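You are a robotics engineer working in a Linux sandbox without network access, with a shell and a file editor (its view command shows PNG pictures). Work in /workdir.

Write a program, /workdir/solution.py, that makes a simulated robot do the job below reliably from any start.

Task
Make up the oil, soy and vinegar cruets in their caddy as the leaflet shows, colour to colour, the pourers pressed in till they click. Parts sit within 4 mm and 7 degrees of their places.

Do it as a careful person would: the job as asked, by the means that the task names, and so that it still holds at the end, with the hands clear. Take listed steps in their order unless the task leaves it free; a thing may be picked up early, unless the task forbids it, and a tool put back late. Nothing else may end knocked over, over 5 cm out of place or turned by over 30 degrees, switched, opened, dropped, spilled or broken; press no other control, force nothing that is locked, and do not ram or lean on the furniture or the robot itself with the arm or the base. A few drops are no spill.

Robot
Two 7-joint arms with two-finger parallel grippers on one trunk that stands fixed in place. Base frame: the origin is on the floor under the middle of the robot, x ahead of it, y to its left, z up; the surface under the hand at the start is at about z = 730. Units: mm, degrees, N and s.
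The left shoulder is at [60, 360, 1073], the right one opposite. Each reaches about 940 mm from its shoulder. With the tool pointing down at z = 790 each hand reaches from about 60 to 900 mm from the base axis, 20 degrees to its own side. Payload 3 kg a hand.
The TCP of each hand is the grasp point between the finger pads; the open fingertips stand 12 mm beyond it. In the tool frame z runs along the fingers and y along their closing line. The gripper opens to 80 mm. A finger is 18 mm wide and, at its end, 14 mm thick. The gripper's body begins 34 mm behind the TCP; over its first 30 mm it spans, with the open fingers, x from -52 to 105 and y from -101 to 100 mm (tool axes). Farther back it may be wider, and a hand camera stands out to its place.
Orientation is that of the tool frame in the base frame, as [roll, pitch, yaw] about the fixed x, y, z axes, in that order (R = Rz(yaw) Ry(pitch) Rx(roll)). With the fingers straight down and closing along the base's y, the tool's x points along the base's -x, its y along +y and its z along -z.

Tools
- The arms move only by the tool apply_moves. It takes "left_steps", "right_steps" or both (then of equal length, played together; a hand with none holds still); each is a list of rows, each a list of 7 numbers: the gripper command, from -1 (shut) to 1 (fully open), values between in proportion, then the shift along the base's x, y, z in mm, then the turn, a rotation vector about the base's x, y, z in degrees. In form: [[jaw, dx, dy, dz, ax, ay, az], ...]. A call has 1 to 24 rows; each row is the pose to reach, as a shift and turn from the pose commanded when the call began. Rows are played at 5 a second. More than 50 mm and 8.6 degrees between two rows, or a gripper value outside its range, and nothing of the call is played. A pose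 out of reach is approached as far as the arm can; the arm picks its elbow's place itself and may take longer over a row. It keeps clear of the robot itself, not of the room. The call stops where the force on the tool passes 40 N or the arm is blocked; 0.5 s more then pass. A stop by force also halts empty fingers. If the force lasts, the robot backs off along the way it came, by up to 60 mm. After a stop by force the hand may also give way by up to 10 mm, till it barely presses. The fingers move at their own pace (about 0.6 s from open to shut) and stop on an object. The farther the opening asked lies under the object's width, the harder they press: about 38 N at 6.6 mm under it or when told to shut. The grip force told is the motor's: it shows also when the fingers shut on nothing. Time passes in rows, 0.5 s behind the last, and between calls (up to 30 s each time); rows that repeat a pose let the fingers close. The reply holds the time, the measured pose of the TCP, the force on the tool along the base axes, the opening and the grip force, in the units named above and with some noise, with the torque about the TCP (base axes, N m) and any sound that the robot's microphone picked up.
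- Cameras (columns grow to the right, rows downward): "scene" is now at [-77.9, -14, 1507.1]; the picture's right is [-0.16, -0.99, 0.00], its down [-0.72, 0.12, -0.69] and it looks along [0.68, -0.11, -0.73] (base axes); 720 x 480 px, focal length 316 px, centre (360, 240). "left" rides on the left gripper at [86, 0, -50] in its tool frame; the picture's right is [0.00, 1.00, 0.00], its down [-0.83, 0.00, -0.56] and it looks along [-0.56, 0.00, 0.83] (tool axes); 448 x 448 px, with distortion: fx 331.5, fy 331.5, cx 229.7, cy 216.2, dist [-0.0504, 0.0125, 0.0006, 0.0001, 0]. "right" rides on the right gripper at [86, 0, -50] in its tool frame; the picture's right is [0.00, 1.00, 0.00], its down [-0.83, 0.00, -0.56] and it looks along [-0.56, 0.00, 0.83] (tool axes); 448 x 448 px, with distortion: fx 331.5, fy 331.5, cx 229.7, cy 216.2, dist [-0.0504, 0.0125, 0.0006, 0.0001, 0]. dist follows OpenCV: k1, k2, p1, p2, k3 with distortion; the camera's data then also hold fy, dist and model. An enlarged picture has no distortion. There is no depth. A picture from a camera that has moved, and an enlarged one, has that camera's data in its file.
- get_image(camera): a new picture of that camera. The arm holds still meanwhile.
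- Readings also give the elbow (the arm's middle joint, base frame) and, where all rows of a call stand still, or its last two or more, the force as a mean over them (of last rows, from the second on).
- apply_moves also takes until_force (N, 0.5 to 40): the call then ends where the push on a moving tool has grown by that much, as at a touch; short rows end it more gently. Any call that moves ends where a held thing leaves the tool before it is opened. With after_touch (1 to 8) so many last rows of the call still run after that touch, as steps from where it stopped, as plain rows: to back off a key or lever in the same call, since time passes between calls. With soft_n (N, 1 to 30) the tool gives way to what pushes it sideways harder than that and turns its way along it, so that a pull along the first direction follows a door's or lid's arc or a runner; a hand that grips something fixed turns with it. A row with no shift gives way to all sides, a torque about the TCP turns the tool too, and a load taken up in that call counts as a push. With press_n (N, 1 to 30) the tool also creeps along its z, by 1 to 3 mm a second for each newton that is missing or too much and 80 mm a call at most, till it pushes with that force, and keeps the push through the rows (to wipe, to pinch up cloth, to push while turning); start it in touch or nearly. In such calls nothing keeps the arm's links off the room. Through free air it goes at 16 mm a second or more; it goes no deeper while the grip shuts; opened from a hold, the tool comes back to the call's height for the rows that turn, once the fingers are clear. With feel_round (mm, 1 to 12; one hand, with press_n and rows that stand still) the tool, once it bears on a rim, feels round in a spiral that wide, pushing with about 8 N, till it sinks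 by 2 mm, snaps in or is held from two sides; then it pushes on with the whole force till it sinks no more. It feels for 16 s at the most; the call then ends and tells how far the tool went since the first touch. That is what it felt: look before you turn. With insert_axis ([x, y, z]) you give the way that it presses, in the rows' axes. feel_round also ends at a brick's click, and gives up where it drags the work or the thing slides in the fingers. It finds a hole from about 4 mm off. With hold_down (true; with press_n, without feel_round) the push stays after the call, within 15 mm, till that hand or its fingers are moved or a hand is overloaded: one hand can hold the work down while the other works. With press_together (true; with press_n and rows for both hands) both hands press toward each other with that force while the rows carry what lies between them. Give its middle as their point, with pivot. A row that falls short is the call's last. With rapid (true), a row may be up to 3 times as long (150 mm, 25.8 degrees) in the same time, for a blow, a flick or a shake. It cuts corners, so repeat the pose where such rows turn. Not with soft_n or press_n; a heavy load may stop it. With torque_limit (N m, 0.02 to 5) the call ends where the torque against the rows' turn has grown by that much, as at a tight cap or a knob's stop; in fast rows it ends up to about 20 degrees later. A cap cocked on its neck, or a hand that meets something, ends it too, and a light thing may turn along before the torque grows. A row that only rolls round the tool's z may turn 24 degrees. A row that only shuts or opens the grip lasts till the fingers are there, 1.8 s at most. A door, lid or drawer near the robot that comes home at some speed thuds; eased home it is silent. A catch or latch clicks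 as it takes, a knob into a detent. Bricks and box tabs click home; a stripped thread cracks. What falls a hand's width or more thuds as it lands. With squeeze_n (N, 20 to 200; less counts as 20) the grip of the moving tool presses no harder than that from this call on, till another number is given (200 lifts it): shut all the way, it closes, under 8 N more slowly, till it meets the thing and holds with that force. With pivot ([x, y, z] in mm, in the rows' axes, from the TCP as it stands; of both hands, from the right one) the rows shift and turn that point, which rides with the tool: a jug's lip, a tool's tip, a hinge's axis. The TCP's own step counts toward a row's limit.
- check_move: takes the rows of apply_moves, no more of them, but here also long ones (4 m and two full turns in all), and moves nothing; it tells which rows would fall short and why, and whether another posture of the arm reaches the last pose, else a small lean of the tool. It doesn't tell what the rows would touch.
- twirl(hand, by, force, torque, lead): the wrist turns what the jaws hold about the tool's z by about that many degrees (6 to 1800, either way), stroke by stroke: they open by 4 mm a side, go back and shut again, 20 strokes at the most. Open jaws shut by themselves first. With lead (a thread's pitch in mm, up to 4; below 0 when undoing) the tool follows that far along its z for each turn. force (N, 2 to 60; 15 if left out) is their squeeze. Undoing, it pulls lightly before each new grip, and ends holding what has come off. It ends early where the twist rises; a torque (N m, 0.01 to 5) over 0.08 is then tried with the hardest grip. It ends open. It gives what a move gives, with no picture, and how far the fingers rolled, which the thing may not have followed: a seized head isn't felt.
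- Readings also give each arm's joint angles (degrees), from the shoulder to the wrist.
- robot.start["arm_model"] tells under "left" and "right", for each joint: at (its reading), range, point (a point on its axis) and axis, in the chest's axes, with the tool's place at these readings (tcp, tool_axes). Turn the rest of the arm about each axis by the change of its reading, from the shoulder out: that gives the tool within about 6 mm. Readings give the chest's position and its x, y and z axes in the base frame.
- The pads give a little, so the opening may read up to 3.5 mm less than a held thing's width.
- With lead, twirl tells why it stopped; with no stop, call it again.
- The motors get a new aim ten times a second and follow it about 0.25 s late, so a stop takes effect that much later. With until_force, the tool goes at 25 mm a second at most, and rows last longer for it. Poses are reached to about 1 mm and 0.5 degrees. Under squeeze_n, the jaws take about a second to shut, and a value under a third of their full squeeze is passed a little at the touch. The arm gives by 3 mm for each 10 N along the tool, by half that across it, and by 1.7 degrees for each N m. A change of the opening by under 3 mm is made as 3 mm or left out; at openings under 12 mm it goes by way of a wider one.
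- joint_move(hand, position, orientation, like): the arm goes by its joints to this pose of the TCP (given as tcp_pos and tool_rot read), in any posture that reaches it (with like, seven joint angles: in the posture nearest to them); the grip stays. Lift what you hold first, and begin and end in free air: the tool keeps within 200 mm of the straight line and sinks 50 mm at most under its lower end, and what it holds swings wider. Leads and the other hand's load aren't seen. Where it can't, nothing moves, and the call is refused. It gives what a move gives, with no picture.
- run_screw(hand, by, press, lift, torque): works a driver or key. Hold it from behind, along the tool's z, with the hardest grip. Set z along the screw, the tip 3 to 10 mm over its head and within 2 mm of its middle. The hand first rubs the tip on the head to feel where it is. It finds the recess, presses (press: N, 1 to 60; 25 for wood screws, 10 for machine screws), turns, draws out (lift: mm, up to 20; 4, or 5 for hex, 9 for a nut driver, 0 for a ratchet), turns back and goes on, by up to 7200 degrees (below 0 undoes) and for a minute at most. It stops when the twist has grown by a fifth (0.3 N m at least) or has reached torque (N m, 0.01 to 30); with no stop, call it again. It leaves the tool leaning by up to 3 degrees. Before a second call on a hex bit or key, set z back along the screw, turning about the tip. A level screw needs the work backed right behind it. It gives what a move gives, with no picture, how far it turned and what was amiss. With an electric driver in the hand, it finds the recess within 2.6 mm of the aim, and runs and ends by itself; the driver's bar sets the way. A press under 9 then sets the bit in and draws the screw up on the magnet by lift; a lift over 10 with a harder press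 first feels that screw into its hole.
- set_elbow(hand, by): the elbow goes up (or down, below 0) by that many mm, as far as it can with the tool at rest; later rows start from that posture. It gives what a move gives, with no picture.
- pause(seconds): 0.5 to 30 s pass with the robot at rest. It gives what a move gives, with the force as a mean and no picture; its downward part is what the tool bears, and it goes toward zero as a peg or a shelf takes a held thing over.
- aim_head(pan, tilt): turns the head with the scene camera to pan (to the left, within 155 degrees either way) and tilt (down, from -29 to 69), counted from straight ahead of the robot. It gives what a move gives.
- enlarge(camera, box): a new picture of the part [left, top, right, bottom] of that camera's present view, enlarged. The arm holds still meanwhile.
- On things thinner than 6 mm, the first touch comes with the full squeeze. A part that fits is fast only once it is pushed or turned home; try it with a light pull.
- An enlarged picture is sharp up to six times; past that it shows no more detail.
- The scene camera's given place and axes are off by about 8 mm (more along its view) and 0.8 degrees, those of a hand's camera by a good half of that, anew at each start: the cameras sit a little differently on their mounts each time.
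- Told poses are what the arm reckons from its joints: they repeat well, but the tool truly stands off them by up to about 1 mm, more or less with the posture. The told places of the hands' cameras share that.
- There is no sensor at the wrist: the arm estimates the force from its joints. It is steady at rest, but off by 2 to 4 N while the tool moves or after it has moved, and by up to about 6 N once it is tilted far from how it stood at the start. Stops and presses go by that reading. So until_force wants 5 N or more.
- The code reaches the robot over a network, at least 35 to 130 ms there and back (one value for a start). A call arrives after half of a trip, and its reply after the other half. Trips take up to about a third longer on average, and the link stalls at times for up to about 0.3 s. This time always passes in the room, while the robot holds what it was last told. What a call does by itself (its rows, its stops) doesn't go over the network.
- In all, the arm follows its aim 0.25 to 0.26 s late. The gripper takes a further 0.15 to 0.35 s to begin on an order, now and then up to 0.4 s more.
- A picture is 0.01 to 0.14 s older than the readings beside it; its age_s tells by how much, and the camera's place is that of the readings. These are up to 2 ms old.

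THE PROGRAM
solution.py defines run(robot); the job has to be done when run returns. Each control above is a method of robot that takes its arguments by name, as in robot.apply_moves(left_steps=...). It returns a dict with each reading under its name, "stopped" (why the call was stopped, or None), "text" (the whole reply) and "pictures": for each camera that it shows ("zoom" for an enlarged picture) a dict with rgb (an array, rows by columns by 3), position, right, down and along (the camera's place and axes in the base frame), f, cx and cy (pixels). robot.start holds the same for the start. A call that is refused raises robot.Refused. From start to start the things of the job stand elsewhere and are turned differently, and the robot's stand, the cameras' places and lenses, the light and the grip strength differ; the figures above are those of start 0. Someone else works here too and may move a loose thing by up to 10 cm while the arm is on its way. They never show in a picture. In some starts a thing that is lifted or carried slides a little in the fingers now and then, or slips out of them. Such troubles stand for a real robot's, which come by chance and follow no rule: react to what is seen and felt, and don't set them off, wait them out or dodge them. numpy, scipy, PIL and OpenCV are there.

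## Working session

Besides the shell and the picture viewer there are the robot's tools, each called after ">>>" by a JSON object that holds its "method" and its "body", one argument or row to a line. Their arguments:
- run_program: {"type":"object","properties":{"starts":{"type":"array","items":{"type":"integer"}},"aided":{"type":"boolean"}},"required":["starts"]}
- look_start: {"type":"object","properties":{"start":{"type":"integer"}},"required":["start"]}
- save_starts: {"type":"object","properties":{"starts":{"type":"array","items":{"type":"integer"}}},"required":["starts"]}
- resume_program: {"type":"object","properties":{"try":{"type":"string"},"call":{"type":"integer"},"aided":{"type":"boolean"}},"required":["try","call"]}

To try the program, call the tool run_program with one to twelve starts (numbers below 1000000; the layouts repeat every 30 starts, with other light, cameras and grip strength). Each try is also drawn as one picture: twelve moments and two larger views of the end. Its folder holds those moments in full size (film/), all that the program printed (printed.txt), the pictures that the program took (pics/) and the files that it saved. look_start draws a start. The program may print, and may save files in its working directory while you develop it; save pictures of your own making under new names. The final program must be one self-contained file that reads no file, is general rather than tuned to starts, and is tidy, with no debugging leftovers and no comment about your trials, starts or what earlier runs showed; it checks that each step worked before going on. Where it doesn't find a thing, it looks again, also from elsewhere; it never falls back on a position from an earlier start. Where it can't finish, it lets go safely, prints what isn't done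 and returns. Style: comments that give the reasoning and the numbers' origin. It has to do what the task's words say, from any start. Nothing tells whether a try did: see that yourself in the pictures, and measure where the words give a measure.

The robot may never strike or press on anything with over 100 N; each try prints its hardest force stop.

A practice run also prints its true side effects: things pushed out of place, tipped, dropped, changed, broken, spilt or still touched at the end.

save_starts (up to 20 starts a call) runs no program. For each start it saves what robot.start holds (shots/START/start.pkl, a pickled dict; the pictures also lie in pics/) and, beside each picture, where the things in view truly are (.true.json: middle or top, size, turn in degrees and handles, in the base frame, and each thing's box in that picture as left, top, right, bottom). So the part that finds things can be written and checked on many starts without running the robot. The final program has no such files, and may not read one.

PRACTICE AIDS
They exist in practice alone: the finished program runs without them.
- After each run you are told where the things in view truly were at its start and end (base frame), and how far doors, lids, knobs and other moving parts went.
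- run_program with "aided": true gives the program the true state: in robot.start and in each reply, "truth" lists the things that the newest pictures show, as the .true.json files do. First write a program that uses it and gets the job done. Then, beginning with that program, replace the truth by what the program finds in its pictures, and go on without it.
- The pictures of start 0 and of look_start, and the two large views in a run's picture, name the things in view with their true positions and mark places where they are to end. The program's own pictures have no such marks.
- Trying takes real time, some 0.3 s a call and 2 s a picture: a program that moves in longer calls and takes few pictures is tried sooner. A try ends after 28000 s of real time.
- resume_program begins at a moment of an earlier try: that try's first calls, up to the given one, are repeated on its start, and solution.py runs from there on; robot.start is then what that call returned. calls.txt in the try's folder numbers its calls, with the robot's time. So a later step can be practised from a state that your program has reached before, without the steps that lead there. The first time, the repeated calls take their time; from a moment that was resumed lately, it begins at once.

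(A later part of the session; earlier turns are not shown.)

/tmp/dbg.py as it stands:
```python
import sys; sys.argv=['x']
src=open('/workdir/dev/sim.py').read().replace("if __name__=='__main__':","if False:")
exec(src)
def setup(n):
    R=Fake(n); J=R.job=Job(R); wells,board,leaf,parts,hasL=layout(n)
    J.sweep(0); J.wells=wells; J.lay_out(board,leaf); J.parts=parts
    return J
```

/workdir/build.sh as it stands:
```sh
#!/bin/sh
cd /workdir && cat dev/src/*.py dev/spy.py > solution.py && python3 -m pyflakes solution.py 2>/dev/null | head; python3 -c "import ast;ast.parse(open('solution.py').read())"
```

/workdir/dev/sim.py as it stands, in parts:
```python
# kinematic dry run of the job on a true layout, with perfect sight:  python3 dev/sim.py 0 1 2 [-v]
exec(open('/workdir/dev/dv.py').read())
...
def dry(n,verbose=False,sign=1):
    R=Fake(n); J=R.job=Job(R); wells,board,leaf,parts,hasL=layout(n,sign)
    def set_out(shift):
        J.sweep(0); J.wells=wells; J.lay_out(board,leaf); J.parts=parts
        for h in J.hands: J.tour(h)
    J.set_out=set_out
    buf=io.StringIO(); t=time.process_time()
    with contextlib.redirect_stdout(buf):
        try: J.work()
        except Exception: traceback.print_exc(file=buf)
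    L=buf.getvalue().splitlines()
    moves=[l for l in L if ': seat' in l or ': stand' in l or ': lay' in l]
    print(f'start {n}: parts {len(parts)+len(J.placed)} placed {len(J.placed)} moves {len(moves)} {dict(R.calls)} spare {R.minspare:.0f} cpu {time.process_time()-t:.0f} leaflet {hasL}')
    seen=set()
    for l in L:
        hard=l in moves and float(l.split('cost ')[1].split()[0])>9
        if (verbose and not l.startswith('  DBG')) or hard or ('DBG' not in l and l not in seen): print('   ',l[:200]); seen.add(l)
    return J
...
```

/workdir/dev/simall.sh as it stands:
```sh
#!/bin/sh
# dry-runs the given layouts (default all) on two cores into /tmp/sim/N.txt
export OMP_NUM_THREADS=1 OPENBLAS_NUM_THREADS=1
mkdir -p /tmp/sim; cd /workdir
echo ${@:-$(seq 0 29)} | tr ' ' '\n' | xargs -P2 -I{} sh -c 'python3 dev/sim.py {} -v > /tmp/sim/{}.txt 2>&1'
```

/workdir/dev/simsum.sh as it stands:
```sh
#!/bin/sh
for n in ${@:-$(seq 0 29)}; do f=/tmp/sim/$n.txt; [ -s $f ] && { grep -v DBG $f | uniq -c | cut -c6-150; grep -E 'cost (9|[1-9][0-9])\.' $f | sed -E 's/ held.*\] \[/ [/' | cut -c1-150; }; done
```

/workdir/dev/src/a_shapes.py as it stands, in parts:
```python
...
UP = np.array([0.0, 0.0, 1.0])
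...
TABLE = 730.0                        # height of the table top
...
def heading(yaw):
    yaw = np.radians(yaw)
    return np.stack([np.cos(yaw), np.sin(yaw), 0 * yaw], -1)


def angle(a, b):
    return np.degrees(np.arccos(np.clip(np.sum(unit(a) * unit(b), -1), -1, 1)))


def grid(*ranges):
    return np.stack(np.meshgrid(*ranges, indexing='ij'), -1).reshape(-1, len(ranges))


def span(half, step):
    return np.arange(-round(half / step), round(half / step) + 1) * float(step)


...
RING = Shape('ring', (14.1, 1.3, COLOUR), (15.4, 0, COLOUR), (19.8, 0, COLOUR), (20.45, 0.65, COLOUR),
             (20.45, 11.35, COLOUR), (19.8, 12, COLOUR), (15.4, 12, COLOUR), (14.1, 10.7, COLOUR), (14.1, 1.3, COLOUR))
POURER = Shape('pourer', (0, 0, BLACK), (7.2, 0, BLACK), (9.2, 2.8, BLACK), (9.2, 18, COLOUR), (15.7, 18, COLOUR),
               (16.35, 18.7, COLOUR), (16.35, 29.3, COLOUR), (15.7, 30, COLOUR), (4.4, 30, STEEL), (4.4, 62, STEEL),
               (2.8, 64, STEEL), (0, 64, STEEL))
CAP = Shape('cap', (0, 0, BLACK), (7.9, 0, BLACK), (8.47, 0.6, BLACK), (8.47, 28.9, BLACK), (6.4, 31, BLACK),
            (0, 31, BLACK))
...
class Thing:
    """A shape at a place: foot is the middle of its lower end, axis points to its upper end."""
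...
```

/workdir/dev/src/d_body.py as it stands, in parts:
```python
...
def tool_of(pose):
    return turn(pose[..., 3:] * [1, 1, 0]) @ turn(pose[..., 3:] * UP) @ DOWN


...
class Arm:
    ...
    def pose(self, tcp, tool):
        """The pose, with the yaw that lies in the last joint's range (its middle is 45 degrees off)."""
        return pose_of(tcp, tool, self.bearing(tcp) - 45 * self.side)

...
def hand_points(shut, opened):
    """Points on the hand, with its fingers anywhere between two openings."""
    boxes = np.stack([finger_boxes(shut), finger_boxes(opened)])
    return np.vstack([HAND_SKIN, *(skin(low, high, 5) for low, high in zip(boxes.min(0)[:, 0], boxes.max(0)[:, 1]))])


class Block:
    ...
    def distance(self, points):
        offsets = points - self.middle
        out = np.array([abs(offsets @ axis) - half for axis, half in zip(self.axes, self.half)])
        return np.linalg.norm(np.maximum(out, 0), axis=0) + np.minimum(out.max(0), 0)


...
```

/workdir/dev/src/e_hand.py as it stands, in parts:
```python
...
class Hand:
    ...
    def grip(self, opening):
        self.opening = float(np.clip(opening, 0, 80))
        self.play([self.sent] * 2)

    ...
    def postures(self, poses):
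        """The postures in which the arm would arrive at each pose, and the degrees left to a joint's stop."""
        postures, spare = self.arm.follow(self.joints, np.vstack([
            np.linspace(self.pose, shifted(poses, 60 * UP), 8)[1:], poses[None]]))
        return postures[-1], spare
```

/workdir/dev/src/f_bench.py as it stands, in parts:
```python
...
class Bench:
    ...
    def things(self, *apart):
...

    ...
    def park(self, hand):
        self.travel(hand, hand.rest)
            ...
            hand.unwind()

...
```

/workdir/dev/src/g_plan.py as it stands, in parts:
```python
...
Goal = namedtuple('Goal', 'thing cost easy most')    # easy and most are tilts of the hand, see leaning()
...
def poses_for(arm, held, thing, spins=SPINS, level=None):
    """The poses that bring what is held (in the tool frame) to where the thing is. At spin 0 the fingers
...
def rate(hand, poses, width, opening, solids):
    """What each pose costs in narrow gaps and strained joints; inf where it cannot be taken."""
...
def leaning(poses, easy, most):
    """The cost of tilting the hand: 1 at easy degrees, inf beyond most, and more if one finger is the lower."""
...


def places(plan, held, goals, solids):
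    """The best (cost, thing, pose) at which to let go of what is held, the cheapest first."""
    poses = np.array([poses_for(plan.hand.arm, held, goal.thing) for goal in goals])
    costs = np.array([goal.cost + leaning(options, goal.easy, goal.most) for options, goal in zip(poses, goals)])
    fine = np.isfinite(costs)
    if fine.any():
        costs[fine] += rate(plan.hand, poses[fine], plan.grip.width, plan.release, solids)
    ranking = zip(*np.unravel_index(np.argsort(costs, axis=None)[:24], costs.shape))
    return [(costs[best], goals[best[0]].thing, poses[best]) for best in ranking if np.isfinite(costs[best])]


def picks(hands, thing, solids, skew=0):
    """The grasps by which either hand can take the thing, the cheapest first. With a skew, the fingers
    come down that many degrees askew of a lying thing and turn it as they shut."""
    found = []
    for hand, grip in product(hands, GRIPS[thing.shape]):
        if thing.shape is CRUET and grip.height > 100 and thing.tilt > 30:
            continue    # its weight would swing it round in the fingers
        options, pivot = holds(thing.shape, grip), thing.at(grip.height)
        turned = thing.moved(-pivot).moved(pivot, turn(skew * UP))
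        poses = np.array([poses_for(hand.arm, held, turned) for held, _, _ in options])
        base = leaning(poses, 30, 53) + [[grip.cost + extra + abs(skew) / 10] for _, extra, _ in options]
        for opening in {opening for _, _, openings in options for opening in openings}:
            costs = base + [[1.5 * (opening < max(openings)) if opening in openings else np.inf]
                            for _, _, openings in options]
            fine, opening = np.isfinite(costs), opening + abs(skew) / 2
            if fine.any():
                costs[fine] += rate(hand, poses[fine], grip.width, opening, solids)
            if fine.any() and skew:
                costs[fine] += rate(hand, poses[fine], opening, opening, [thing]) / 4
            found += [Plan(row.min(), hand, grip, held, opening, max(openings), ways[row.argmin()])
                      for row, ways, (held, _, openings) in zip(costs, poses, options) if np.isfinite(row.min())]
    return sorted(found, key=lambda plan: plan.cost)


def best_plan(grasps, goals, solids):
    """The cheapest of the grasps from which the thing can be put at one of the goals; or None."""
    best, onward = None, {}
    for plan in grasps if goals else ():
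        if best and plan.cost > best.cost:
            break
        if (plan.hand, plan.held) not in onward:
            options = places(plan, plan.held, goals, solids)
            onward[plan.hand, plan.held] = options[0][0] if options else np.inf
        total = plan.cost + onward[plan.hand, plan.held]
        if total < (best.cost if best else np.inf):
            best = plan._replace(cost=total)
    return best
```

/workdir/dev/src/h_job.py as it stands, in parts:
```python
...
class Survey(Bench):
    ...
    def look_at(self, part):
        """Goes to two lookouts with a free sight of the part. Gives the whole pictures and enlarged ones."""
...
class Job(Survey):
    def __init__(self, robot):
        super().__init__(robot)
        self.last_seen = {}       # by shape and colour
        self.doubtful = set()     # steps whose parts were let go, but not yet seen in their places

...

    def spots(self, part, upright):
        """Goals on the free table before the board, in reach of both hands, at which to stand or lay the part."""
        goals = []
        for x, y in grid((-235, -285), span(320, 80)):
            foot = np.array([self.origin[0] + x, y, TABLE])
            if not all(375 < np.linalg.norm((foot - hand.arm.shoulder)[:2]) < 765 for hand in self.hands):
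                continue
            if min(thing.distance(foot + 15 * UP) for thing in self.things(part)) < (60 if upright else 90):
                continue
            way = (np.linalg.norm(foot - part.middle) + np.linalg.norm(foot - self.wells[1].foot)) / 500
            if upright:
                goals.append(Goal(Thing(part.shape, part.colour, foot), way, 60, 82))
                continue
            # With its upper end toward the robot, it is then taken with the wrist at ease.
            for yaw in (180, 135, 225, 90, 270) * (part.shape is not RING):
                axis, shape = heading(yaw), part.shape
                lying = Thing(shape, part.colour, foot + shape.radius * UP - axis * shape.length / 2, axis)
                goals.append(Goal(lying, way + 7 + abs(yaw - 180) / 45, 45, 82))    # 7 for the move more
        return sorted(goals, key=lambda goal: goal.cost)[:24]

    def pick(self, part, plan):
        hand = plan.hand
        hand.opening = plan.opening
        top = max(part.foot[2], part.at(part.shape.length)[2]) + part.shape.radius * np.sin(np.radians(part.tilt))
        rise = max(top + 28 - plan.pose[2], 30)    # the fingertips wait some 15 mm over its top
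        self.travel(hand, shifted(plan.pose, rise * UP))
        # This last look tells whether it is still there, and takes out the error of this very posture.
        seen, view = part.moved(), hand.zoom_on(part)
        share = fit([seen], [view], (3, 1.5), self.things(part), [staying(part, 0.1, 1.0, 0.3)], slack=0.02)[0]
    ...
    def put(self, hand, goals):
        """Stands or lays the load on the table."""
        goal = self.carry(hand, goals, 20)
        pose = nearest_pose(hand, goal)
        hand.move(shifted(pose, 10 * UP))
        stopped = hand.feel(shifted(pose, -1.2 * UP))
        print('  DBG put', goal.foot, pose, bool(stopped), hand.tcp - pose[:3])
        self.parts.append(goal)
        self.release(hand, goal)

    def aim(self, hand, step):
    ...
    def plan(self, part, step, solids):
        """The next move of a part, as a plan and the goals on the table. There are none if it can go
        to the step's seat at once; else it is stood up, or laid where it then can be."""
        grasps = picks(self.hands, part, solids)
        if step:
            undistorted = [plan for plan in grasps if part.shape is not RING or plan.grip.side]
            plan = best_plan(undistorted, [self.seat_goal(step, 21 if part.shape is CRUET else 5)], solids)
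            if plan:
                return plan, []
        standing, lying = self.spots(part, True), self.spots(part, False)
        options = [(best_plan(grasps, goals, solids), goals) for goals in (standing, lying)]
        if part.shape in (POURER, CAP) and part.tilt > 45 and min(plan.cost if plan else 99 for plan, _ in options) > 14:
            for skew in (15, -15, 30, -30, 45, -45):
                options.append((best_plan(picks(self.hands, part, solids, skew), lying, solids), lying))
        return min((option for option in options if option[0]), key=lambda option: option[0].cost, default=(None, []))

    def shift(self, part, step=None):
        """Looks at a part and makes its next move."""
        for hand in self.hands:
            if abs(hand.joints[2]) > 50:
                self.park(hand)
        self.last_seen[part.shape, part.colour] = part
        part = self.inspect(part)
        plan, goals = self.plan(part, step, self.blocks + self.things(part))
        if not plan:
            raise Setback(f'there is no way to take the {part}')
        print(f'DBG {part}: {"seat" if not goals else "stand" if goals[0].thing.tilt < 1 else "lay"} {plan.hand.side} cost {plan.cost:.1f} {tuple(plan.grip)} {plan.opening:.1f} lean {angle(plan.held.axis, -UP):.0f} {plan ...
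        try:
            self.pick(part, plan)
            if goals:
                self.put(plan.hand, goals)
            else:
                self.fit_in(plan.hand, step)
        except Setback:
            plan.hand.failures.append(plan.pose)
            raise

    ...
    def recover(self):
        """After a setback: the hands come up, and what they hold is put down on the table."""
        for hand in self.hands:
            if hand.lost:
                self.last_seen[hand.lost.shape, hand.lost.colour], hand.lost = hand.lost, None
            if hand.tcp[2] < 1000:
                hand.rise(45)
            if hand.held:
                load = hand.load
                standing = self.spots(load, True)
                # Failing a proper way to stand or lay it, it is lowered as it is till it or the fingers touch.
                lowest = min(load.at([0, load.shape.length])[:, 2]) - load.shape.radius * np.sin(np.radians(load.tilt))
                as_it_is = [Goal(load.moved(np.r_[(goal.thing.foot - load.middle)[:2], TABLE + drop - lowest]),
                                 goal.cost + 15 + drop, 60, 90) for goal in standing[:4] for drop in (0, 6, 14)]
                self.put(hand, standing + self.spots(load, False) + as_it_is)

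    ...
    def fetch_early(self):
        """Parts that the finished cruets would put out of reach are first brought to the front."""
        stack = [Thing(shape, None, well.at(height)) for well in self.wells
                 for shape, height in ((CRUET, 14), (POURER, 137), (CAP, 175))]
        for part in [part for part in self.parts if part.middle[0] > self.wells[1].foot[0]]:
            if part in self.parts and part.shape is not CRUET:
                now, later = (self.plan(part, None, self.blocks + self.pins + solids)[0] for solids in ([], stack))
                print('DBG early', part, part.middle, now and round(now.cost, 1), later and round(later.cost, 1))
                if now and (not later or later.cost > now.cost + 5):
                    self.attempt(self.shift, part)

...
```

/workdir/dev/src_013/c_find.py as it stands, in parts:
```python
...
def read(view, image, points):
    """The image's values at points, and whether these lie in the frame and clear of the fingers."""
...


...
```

```bash
cd /workdir && export OMP_NUM_THREADS=1 OPENBLAS_NUM_THREADS=1 && python3 - <<'EOF'
def sub(path, old, new):
    s=open(path).read(); assert s.count(old)==1,(path,old,s.count(old)); open(path,'w').write(s.replace(old,new))
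f='dev/src/g_plan.py'
s=open(f).read()
a=s.index('def places('); b=s.index('def picks(')
s=s[:a]+'''def places(plan, held, goals, solids, limit=np.inf):
    """The best (cost, thing, pose) at which to let go of what is held, the cheapest first."""
    goals = [goal for goal in goals if goal.cost < limit]
    if not goals:
        return []
    poses = np.array([poses_for(plan.hand.arm, held, goal.thing) for goal in goals])
    costs = np.array([goal.cost + leaning(options, goal.easy, goal.most) for options, goal in zip(poses, goals)])
    fine = costs < limit
    if fine.any():
        costs[fine] += rate(plan.hand, poses[fine], plan.grip.width, plan.release, solids)
    ranking = zip(*np.unravel_index(np.argsort(costs, axis=None)[:24], costs.shape))
    return [(costs[best], goals[best[0]].thing, poses[best]) for best in ranking if costs[best] < limit]


'''+s[b:]
a=s.index('def best_plan(')
s=s[:a]+'''def best_plan(grasps, goals, solids, best=None):
    """The cheapest of the grasps from which the thing can be put at one of the goals, if it beats best."""
    tried = set()
    for plan in grasps:
        limit = (best.cost if best else np.inf) - plan.cost
        if (plan.hand, plan.held) not in tried:
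            tried.add((plan.hand, plan.held))
            for cost, _, _ in places(plan, plan.held, goals, solids, limit)[:1]:
                best = plan._replace(cost=plan.cost + cost)
    return best
'''
open(f,'w').write(s)
f='dev/src/h_job.py'
s=open(f).read()
a=s.index('    def spots('); b=s.index('    def pick(')
s=s[:a]+'''    def spots(self, part):
        """Goals on the free table before the board, in reach of both hands, at which to stand or lay the part."""
        shape, standing, lying = part.shape, [], []
        again = 7 * (1 + self.laid[shape, part.colour])    # what is laid down has to be taken once more
        for x, y in grid((-235, -285), span(320, 80)):
            foot = np.array([self.origin[0] + x, y, TABLE])
            room = min(thing.distance(foot + 15 * UP) for thing in self.things(part))
            if room < 60 or not all(375 < np.linalg.norm((foot - hand.arm.shoulder)[:2]) < 765 for hand in self.hands):
                continue
            way = (np.linalg.norm(foot - part.middle) + np.linalg.norm(foot - self.wells[1].foot)) / 500
            standing.append(Goal(Thing(shape, part.colour, foot), way, 60, 82))
            # With its upper end toward the robot, it is then taken with the wrist at ease.
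            for yaw in (180, 135, 225, 90, 270) if shape is not RING and room > 90 else ():
                thing = Thing(shape, part.colour, foot + shape.radius * UP - heading(yaw) * shape.length / 2, heading(yaw))
                lying.append(Goal(thing, way + again + abs(yaw - 180) / 45, 45, 82))
        return standing + sorted(lying, key=lambda goal: goal.cost)[:20]

'''+s[b:]
a=s.index('        standing, lying = self.spots(part, True)'); b=s.index('    def shift(')
s=s[:a]+'''        goals = self.spots(part)
        plan = best_plan(grasps, goals, solids)
        if part.shape in (POURER, CAP) and part.tilt > 45 and (not plan or plan.cost > 16):
            for skew in (15, -15, 30, -30, 45, -45):
                plan = best_plan(picks(self.hands, part, solids, skew), [g for g in goals if g.thing.tilt], solids, plan)
        return plan, goals

'''+s[b:]
open(f,'w').write(s)
sub(f,'''{"seat" if not goals else "stand" if goals[0].thing.tilt < 1 else "lay"}''','''{"seat" if not goals else "move"}''')
sub(f,'''        self.parts.append(goal)
''','''        self.parts.append(goal)
        self.laid[goal.shape, goal.colour] += goal.tilt > 45
''')
sub(f,'''        self.doubtful = set() ''','''        self.laid = Counter()     # how often such a part has been laid down
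        self.doubtful = set() ''')
sub(f,"standing = self.spots(load, True)","goals = self.spots(load)")
sub(f,"for goal in standing[:4] for drop","for goal in goals[:6] for drop")
sub(f,"self.put(hand, standing + self.spots(load, False) + as_it_is)","self.put(hand, goals + as_it_is)")
sub(f,"print('  DBG put', goal.foot, pose,","print('  DBG put', goal.foot, goal.axis, pose,")
sub(f,'''                now, later = (self.plan(part, None, self.blocks + self.pins + solids)[0] for solids in ([], stack))
                print('DBG early', part, part.middle, now and round(now.cost, 1), later and round(later.cost, 1))
''','''                later = self.plan(part, None, self.blocks + self.pins + stack)[0]
                now = later if later and later.cost < 8 else self.plan(part, None, self.blocks + self.pins)[0]
                print('DBG early', part, part.middle, now and round(now.cost, 1), later and round(later.cost, 1))
''')
sub('dev/sim.py',"if ': seat' in l or ': stand' in l or ': lay' in l]","if ': seat' in l or ': move' in l]")
EOF
timeout 500 dev/simall.sh 12 14 22 10; dev/simsum.sh 12 14 22 10
```

```text
 1 start 12: parts 12 placed 11 moves 24 {'move': 418, 'unwind': 3} spare 9 cpu 94 leaflet False
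    DBG black cap: move left cost 18.4 (15, 17, 0.6, 14.4, 0) 33.0 lean 70 [ 861.82  107.99  746.95    1.05  -19.97 -177.  ]
    DBG black cap: move right cost 19.8 (22, 17, 0, 14.4, 0) 33.0 lean 90 [381.5  -80.   747.07   0.     0.     0.  ]
    DBG black cap: move left cost 26.0 (22, 17, 0, 14.4, 0) 33.0 lean 90 [431.5   80.   747.07   0.     0.     0.  ]
    DBG black cap: move left cost 32.6 (22, 17, 0, 14.4, 0) 33.0 lean 90 [431.5    0.   747.07  -0.    -0.    -0.  ]
    DBG black cap: move left cost 39.6 (22, 17, 0, 14.4, 0) 33.0 lean 90 [431.5    0.   747.07  -0.    -0.    -0.  ]
    DBG black cap: move left cost 46.7 (22, 17, 0, 14.4, 0) 33.0 lean 90 [431.5    0.   747.07  -0.    -0.    -0.  ]
    DBG black cap: move left cost 53.7 (22, 17, 0, 14.4, 0) 33.0 lean 90 [431.5    0.   747.07  -0.    -0.    -0.  ]
    DBG black cap: move left cost 61.2 (22, 17, 0, 14.4, 0) 33.0 lean 90 [431.5  -80.   747.07   0.     0.     0.  ]
    DBG black cap: move left cost 68.2 (22, 17, 0, 14.4, 0) 33.0 lean 90 [431.5  -80.   747.07   0.     0.     0.  ]
    DBG black cap: move right cost 75.4 (22, 17, 0, 14.4, 0) 33.0 lean 90 [431.5  -80.   747.07   0.     0.     0.  ]
 1 start 14: parts 12 placed 11 moves 24 {'move': 409, 'unwind': 5} spare 6 cpu 97 leaflet False
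    DBG black cap: move right cost 12.9 (15, 17, 0.6, 14.4, 0) 33.0 lean 90 [ 704.   -441.5   747.07   -0.      0.    -90.  ]
    DBG black cap: move right cost 18.5 (22, 17, 0, 14.4, 0) 33.0 lean 90 [431.5    0.   747.07   0.     0.     0.  ]
    DBG black cap: move right cost 25.5 (22, 17, 0, 14.4, 0) 33.0 lean 90 [431.5    0.   747.07   0.     0.     0.  ]
    DBG black cap: move right cost 32.6 (22, 17, 0, 14.4, 0) 33.0 lean 90 [431.5    0.   747.07   0.     0.     0.  ]
    DBG black cap: move right cost 39.7 (22, 17, 0, 14.4, 0) 33.0 lean 90 [431.5    0.   747.07   0.     0.     0.  ]
    DBG black cap: move right cost 46.7 (22, 17, 0, 14.4, 0) 33.0 lean 90 [431.5    0.   747.07   0.     0.     0.  ]
    DBG black cap: move right cost 53.8 (22, 17, 0, 14.4, 0) 33.0 lean 90 [431.5    0.   747.07   0.     0.     0.  ]
    DBG black cap: move right cost 61.2 (22, 17, 0, 14.4, 0) 33.0 lean 90 [431.5   80.   747.07   0.     0.     0.  ]
    DBG black cap: move right cost 68.2 (22, 17, 0, 14.4, 0) 33.0 lean 90 [431.5   80.   747.07   0.     0.     0.  ]
 1 start 22: parts 12 placed 12 moves 25 {'move': 446, 'unwind': 11} spare 9 cpu 93 leaflet False
    DBG blue ring: move right cost 9.1 (17, 40.9, 4.5, 28, 0) 56.9 lean 10 [ 514.   -524.38  757.3    21.      0.     90.  ]
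    DBG black cap: move right cost 13.7 (22, 17, 0, 14.4, 0) 33.0 lean 90 [ 763.55 -538.52  747.07   -0.     -0.    -86.  ]
    DBG black cap: move left cost 19.1 (22, 17, 0, 14.4, 0) 33.0 lean 90 [431.5   80.   747.07   0.     0.     0.  ]
    DBG black cap: move left cost 26.2 (22, 17, 0, 14.4, 0) 33.0 lean 90 [431.5  -80.   747.07  -0.    -0.    -0.  ]
    DBG black cap: move left cost 33.1 (22, 17, 0, 14.4, 0) 33.0 lean 90 [431.5  -80.   747.07  -0.    -0.    -0.  ]
    DBG black cap: move left cost 40.2 (22, 17, 0, 14.4, 0) 33.0 lean 90 [431.5  -80.   747.07  -0.    -0.    -0.  ]
    DBG black cap: move left cost 47.2 (22, 17, 0, 14.4, 0) 33.0 lean 90 [431.5  -80.   747.07  -0.    -0.    -0.  ]
    DBG black cap: move left cost 54.2 (22, 17, 0, 14.4, 0) 33.0 lean 90 [431.5  -80.   747.07  -0.    -0.    -0.  ]
    DBG black cap: move left cost 11.3 (25, 17, 0.4, 14.4, 0) 33.0 lean 57 [427.41 -80.   746.75  -0.   -33.     0.  ]
 1 start 10: parts 12 placed 12 moves 17 {'move': 320, 'unwind': 4} spare 3 cpu 85 leaflet False
    DBG red pourer: move right cost 25.8 (52, 8.8, 0.6, 0, 0) 31.2 lean 120 [874.53 -35.71 754.4   13.97 -30.15  53.04]
    DBG green pourer: move right cost 12.7 (8, 18.4, 3, 0, 0) 34.4 lean 90 [ 642.1  -330.42  763.65    0.      0.     34.  ]
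```

```bash
cd /workdir && export OMP_NUM_THREADS=1 OPENBLAS_NUM_THREADS=1 && cat > /tmp/d3.py <<'EOF'
exec(open('/tmp/dbg.py').read())
J=setup(14); J.parts=[]; part=Thing(CAP,'black',[453.5,0,738.47],[-1,0,0]); J.parts=[part]
solids=J.blocks+J.things(part); goals=[g for g in J.spots(part) if g.thing.tilt<1]
for rnd in range(2):
  g=picks(J.hands,part,solids)
  for p in g:
    lean=angle(p.held.axis,-UP)
    if lean<72 and p.opening>30 and p.hand.side=='left':
        poses=np.vstack([poses_for(p.hand.arm,p.held,q.thing) for q in goals])
        low=poses[:,2]+(tool_of(poses)[:,2]@hand_points(17,33).T).min(1)
        post,spare=p.hand.postures(poses)
        o=places(p,p.held,goals,solids)
        print('%.1f'%p.cost,p.grip.height,'lean %.0f'%(lean*np.sign(p.held.axis[0])),p.held.foot,p.pose[2:],'low %.1f'%low.max(),'reach',(spare>8).sum(),o and '%.1f'%o[0][0])
  break
EOF
python3 /tmp/d3.py | cut -c1-170
```

```text
6.1 22 lean -70 [18.42  0.   15.73] [ 746.95    0.    -20.   -180.  ] low 670.5 reach 132 []
6.5 25 lean -70 [21.23  0.   16.75] [ 746.95    0.    -20.   -180.  ] low 673.5 reach 132 []
6.6 15 lean -70 [11.84  0.   13.33] [ 746.95    0.    -20.   -180.  ] low 663.5 reach 132 []
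7.2 22 lean -62 [16.33  0.   18.16] [ 746.84    0.    -28.   -180.  ] low 684.9 reach 140 []
7.7 25 lean -62 [18.98  0.   19.56] [ 746.84    0.    -28.   -180.  ] low 687.9 reach 140 []
7.8 15 lean -62 [10.15  0.   14.87] [ 746.84    0.    -28.   -180.  ] low 677.9 reach 139 []
8.5 15 lean -57 [ 8.99  0.   15.7 ] [ 746.75    0.    -33.   -180.  ] low 687.6 reach 142 []
```

```bash
cd /workdir && export OMP_NUM_THREADS=1 OPENBLAS_NUM_THREADS=1 && cat > /tmp/d4.py <<'EOF'
A=__import__('sys').argv[1:]
exec(open('/tmp/dbg.py').read())
J=setup(14); J.parts=[]
for h in J.hands: J.park(h)
for shape in map(eval,A):
  for x,y in ((438,0),(388,0),(438,-160),(438,-260)):
    out=[]
    for yaw in range(0,360,30):
        part=Thing(shape,'black',[x,y,730+shape.radius]-heading(yaw)*shape.length/2,heading(yaw)); J.parts=[part]
        J.look_at(part)
        solids=J.blocks+J.things(part); goals=[g for g in J.spots(part) if g.thing.tilt<1]
        p=best_plan(picks(J.hands,part,solids),goals,solids)
        out.append('%5.1f%s'%(p.cost,p.hand.side[0]) if p else '     -')
    print(shape.name,x,y,*out,flush=True)
EOF
(python3 /tmp/d4.py CAP CRUET > /tmp/o1 &  python3 /tmp/d4.py POURER > /tmp/o2; wait); cat /tmp/o1 /tmp/o2
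```

```text
cap 438 0  12.2l  12.1l  12.2l   9.5l  10.0l   8.9r      -      -      -   9.2r  12.5l  12.1r
cap 388 0  12.2l  11.4l   8.7r   9.0r  13.0l      -      -      -      -   9.4r   8.8l  11.4r
cap 438 -160  12.4r  12.4l  12.5l  10.2l   9.8l      -      -  12.6l   9.5r   9.8r  12.0r  12.3r
cap 438 -260  13.8l  12.6l  12.4l  10.3l  10.2l  11.2l      -      -  10.2r  10.1r  13.8r  13.6r
cruet 438 0   4.4r   4.3l   4.6l   5.8l   5.7l   5.4r   5.1r   5.0r   5.0r   5.2r   4.8r   4.3r
cruet 388 0   4.5r   4.6l   4.8r   5.4r   5.9l   6.3r   5.2r   5.5r   5.3r   5.3r   5.1l   4.3r
cruet 438 -160   4.6r   4.6l   4.7l   5.0l   5.0l   5.0l   5.2l   5.7r   5.3r   5.5r   4.8r   4.6r
cruet 438 -260   4.9l   4.8l   4.6l   5.0l   4.9l   5.1l   5.3l   6.3r   6.0r   5.8r   5.6l   5.4l
pourer 438 0   4.0r   3.9l   4.3r   5.5r   5.2l   4.5r   5.4r   4.7r   4.7r   5.1r   4.3r   3.8r
pourer 388 0   4.0r   4.1l   4.3r   4.6r   5.1l   5.7r   5.5r   5.7r   4.9r   4.7r   4.6l   3.9r
pourer 438 -160   4.2r   4.2l   4.2l   5.2l   5.4l   5.2l   5.7l   5.6l   5.5r   5.4l   4.1r   4.1r
pourer 438 -260   4.5l   4.4l   4.2l   4.9l   5.0l   5.2l   5.6l   6.4r   6.1r   5.9r   5.7r   5.4l
```

```bash
cd /workdir && export OMP_NUM_THREADS=1 OPENBLAS_NUM_THREADS=1 && python3 - <<'EOF'
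def sub(path, old, new):
    s=open(path).read(); assert s.count(old)==1,(path,old,s.count(old)); open(path,'w').write(s.replace(old,new))
f='dev/src/h_job.py'
sub(f,'''            # With its upper end toward the robot, it is then taken with the wrist at ease.
            for yaw in (180, 135, 225, 90, 270) if''','''            # Not with its upper end toward the robot: to stand it up from there, the wrist would have to be straight.
            for yaw in (90, 270, 45, 315, 0) if''')
sub(f,"way + again + abs(yaw - 180) / 45, 45, 82)","way + again + (yaw % 180 != 90), 45, 82)")
EOF
timeout 500 dev/simall.sh 12 14 22 10; dev/simsum.sh 12 14 22 10; ./build.sh
```

```text
 1 start 12: parts 12 placed 12 moves 17 {'move': 325, 'unwind': 5} spare 9 cpu 71 leaflet False
    DBG black cap: move left cost 22.4 (15, 17, 0.6, 14.4, 0) 40.5 lean 62 [ 861.58  108.22  746.84   -5.82  -27.39 -192.  ]
    DBG black cap: move right cost 9.2 (25, 17, 0.4, 14.4, 0) 33.0 lean 57 [438.    69.41 746.75  33.    -0.    90.  ]
 1 start 14: parts 12 placed 12 moves 18 {'move': 343, 'unwind': 5} spare 6 cpu 78 leaflet False
    DBG black cap: move right cost 12.8 (15, 17, 0.6, 14.4, 0) 33.0 lean 90 [ 704.   -441.5   747.07   -0.      0.    -90.  ]
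    DBG black cap: move right cost 9.3 (25, 17, 0.4, 14.4, 0) 33.0 lean 57 [438.   -90.59 746.75  33.    -0.    90.  ]
 1 start 22: parts 12 placed 12 moves 19 {'move': 355, 'unwind': 5} spare 12 cpu 70 leaflet False
    DBG blue ring: move right cost 9.1 (17, 40.9, 4.5, 28, 0) 56.9 lean 10 [ 514.   -524.38  757.3    21.      0.     90.  ]
    DBG black cap: move right cost 13.6 (22, 17, 0, 14.4, 0) 33.0 lean 90 [ 763.55 -538.52  747.07   -0.     -0.    -86.  ]
    DBG black cap: move right cost 9.5 (25, 17, 0.4, 14.4, 0) 33.0 lean 57 [438.    69.41 746.75  33.    -0.    90.  ]
 1 start 10: parts 12 placed 12 moves 17 {'move': 318, 'unwind': 7} spare 9 cpu 82 leaflet False
    DBG red pourer: move right cost 26.4 (52, 8.8, 0.6, 0, 0) 31.2 lean 120 [874.53 -35.71 754.4   13.97 -30.15  53.04]
    DBG green pourer: move right cost 12.5 (8, 18.4, 3, 0, 0) 34.4 lean 90 [ 642.1  -330.42  763.65    0.      0.     34.  ]
```

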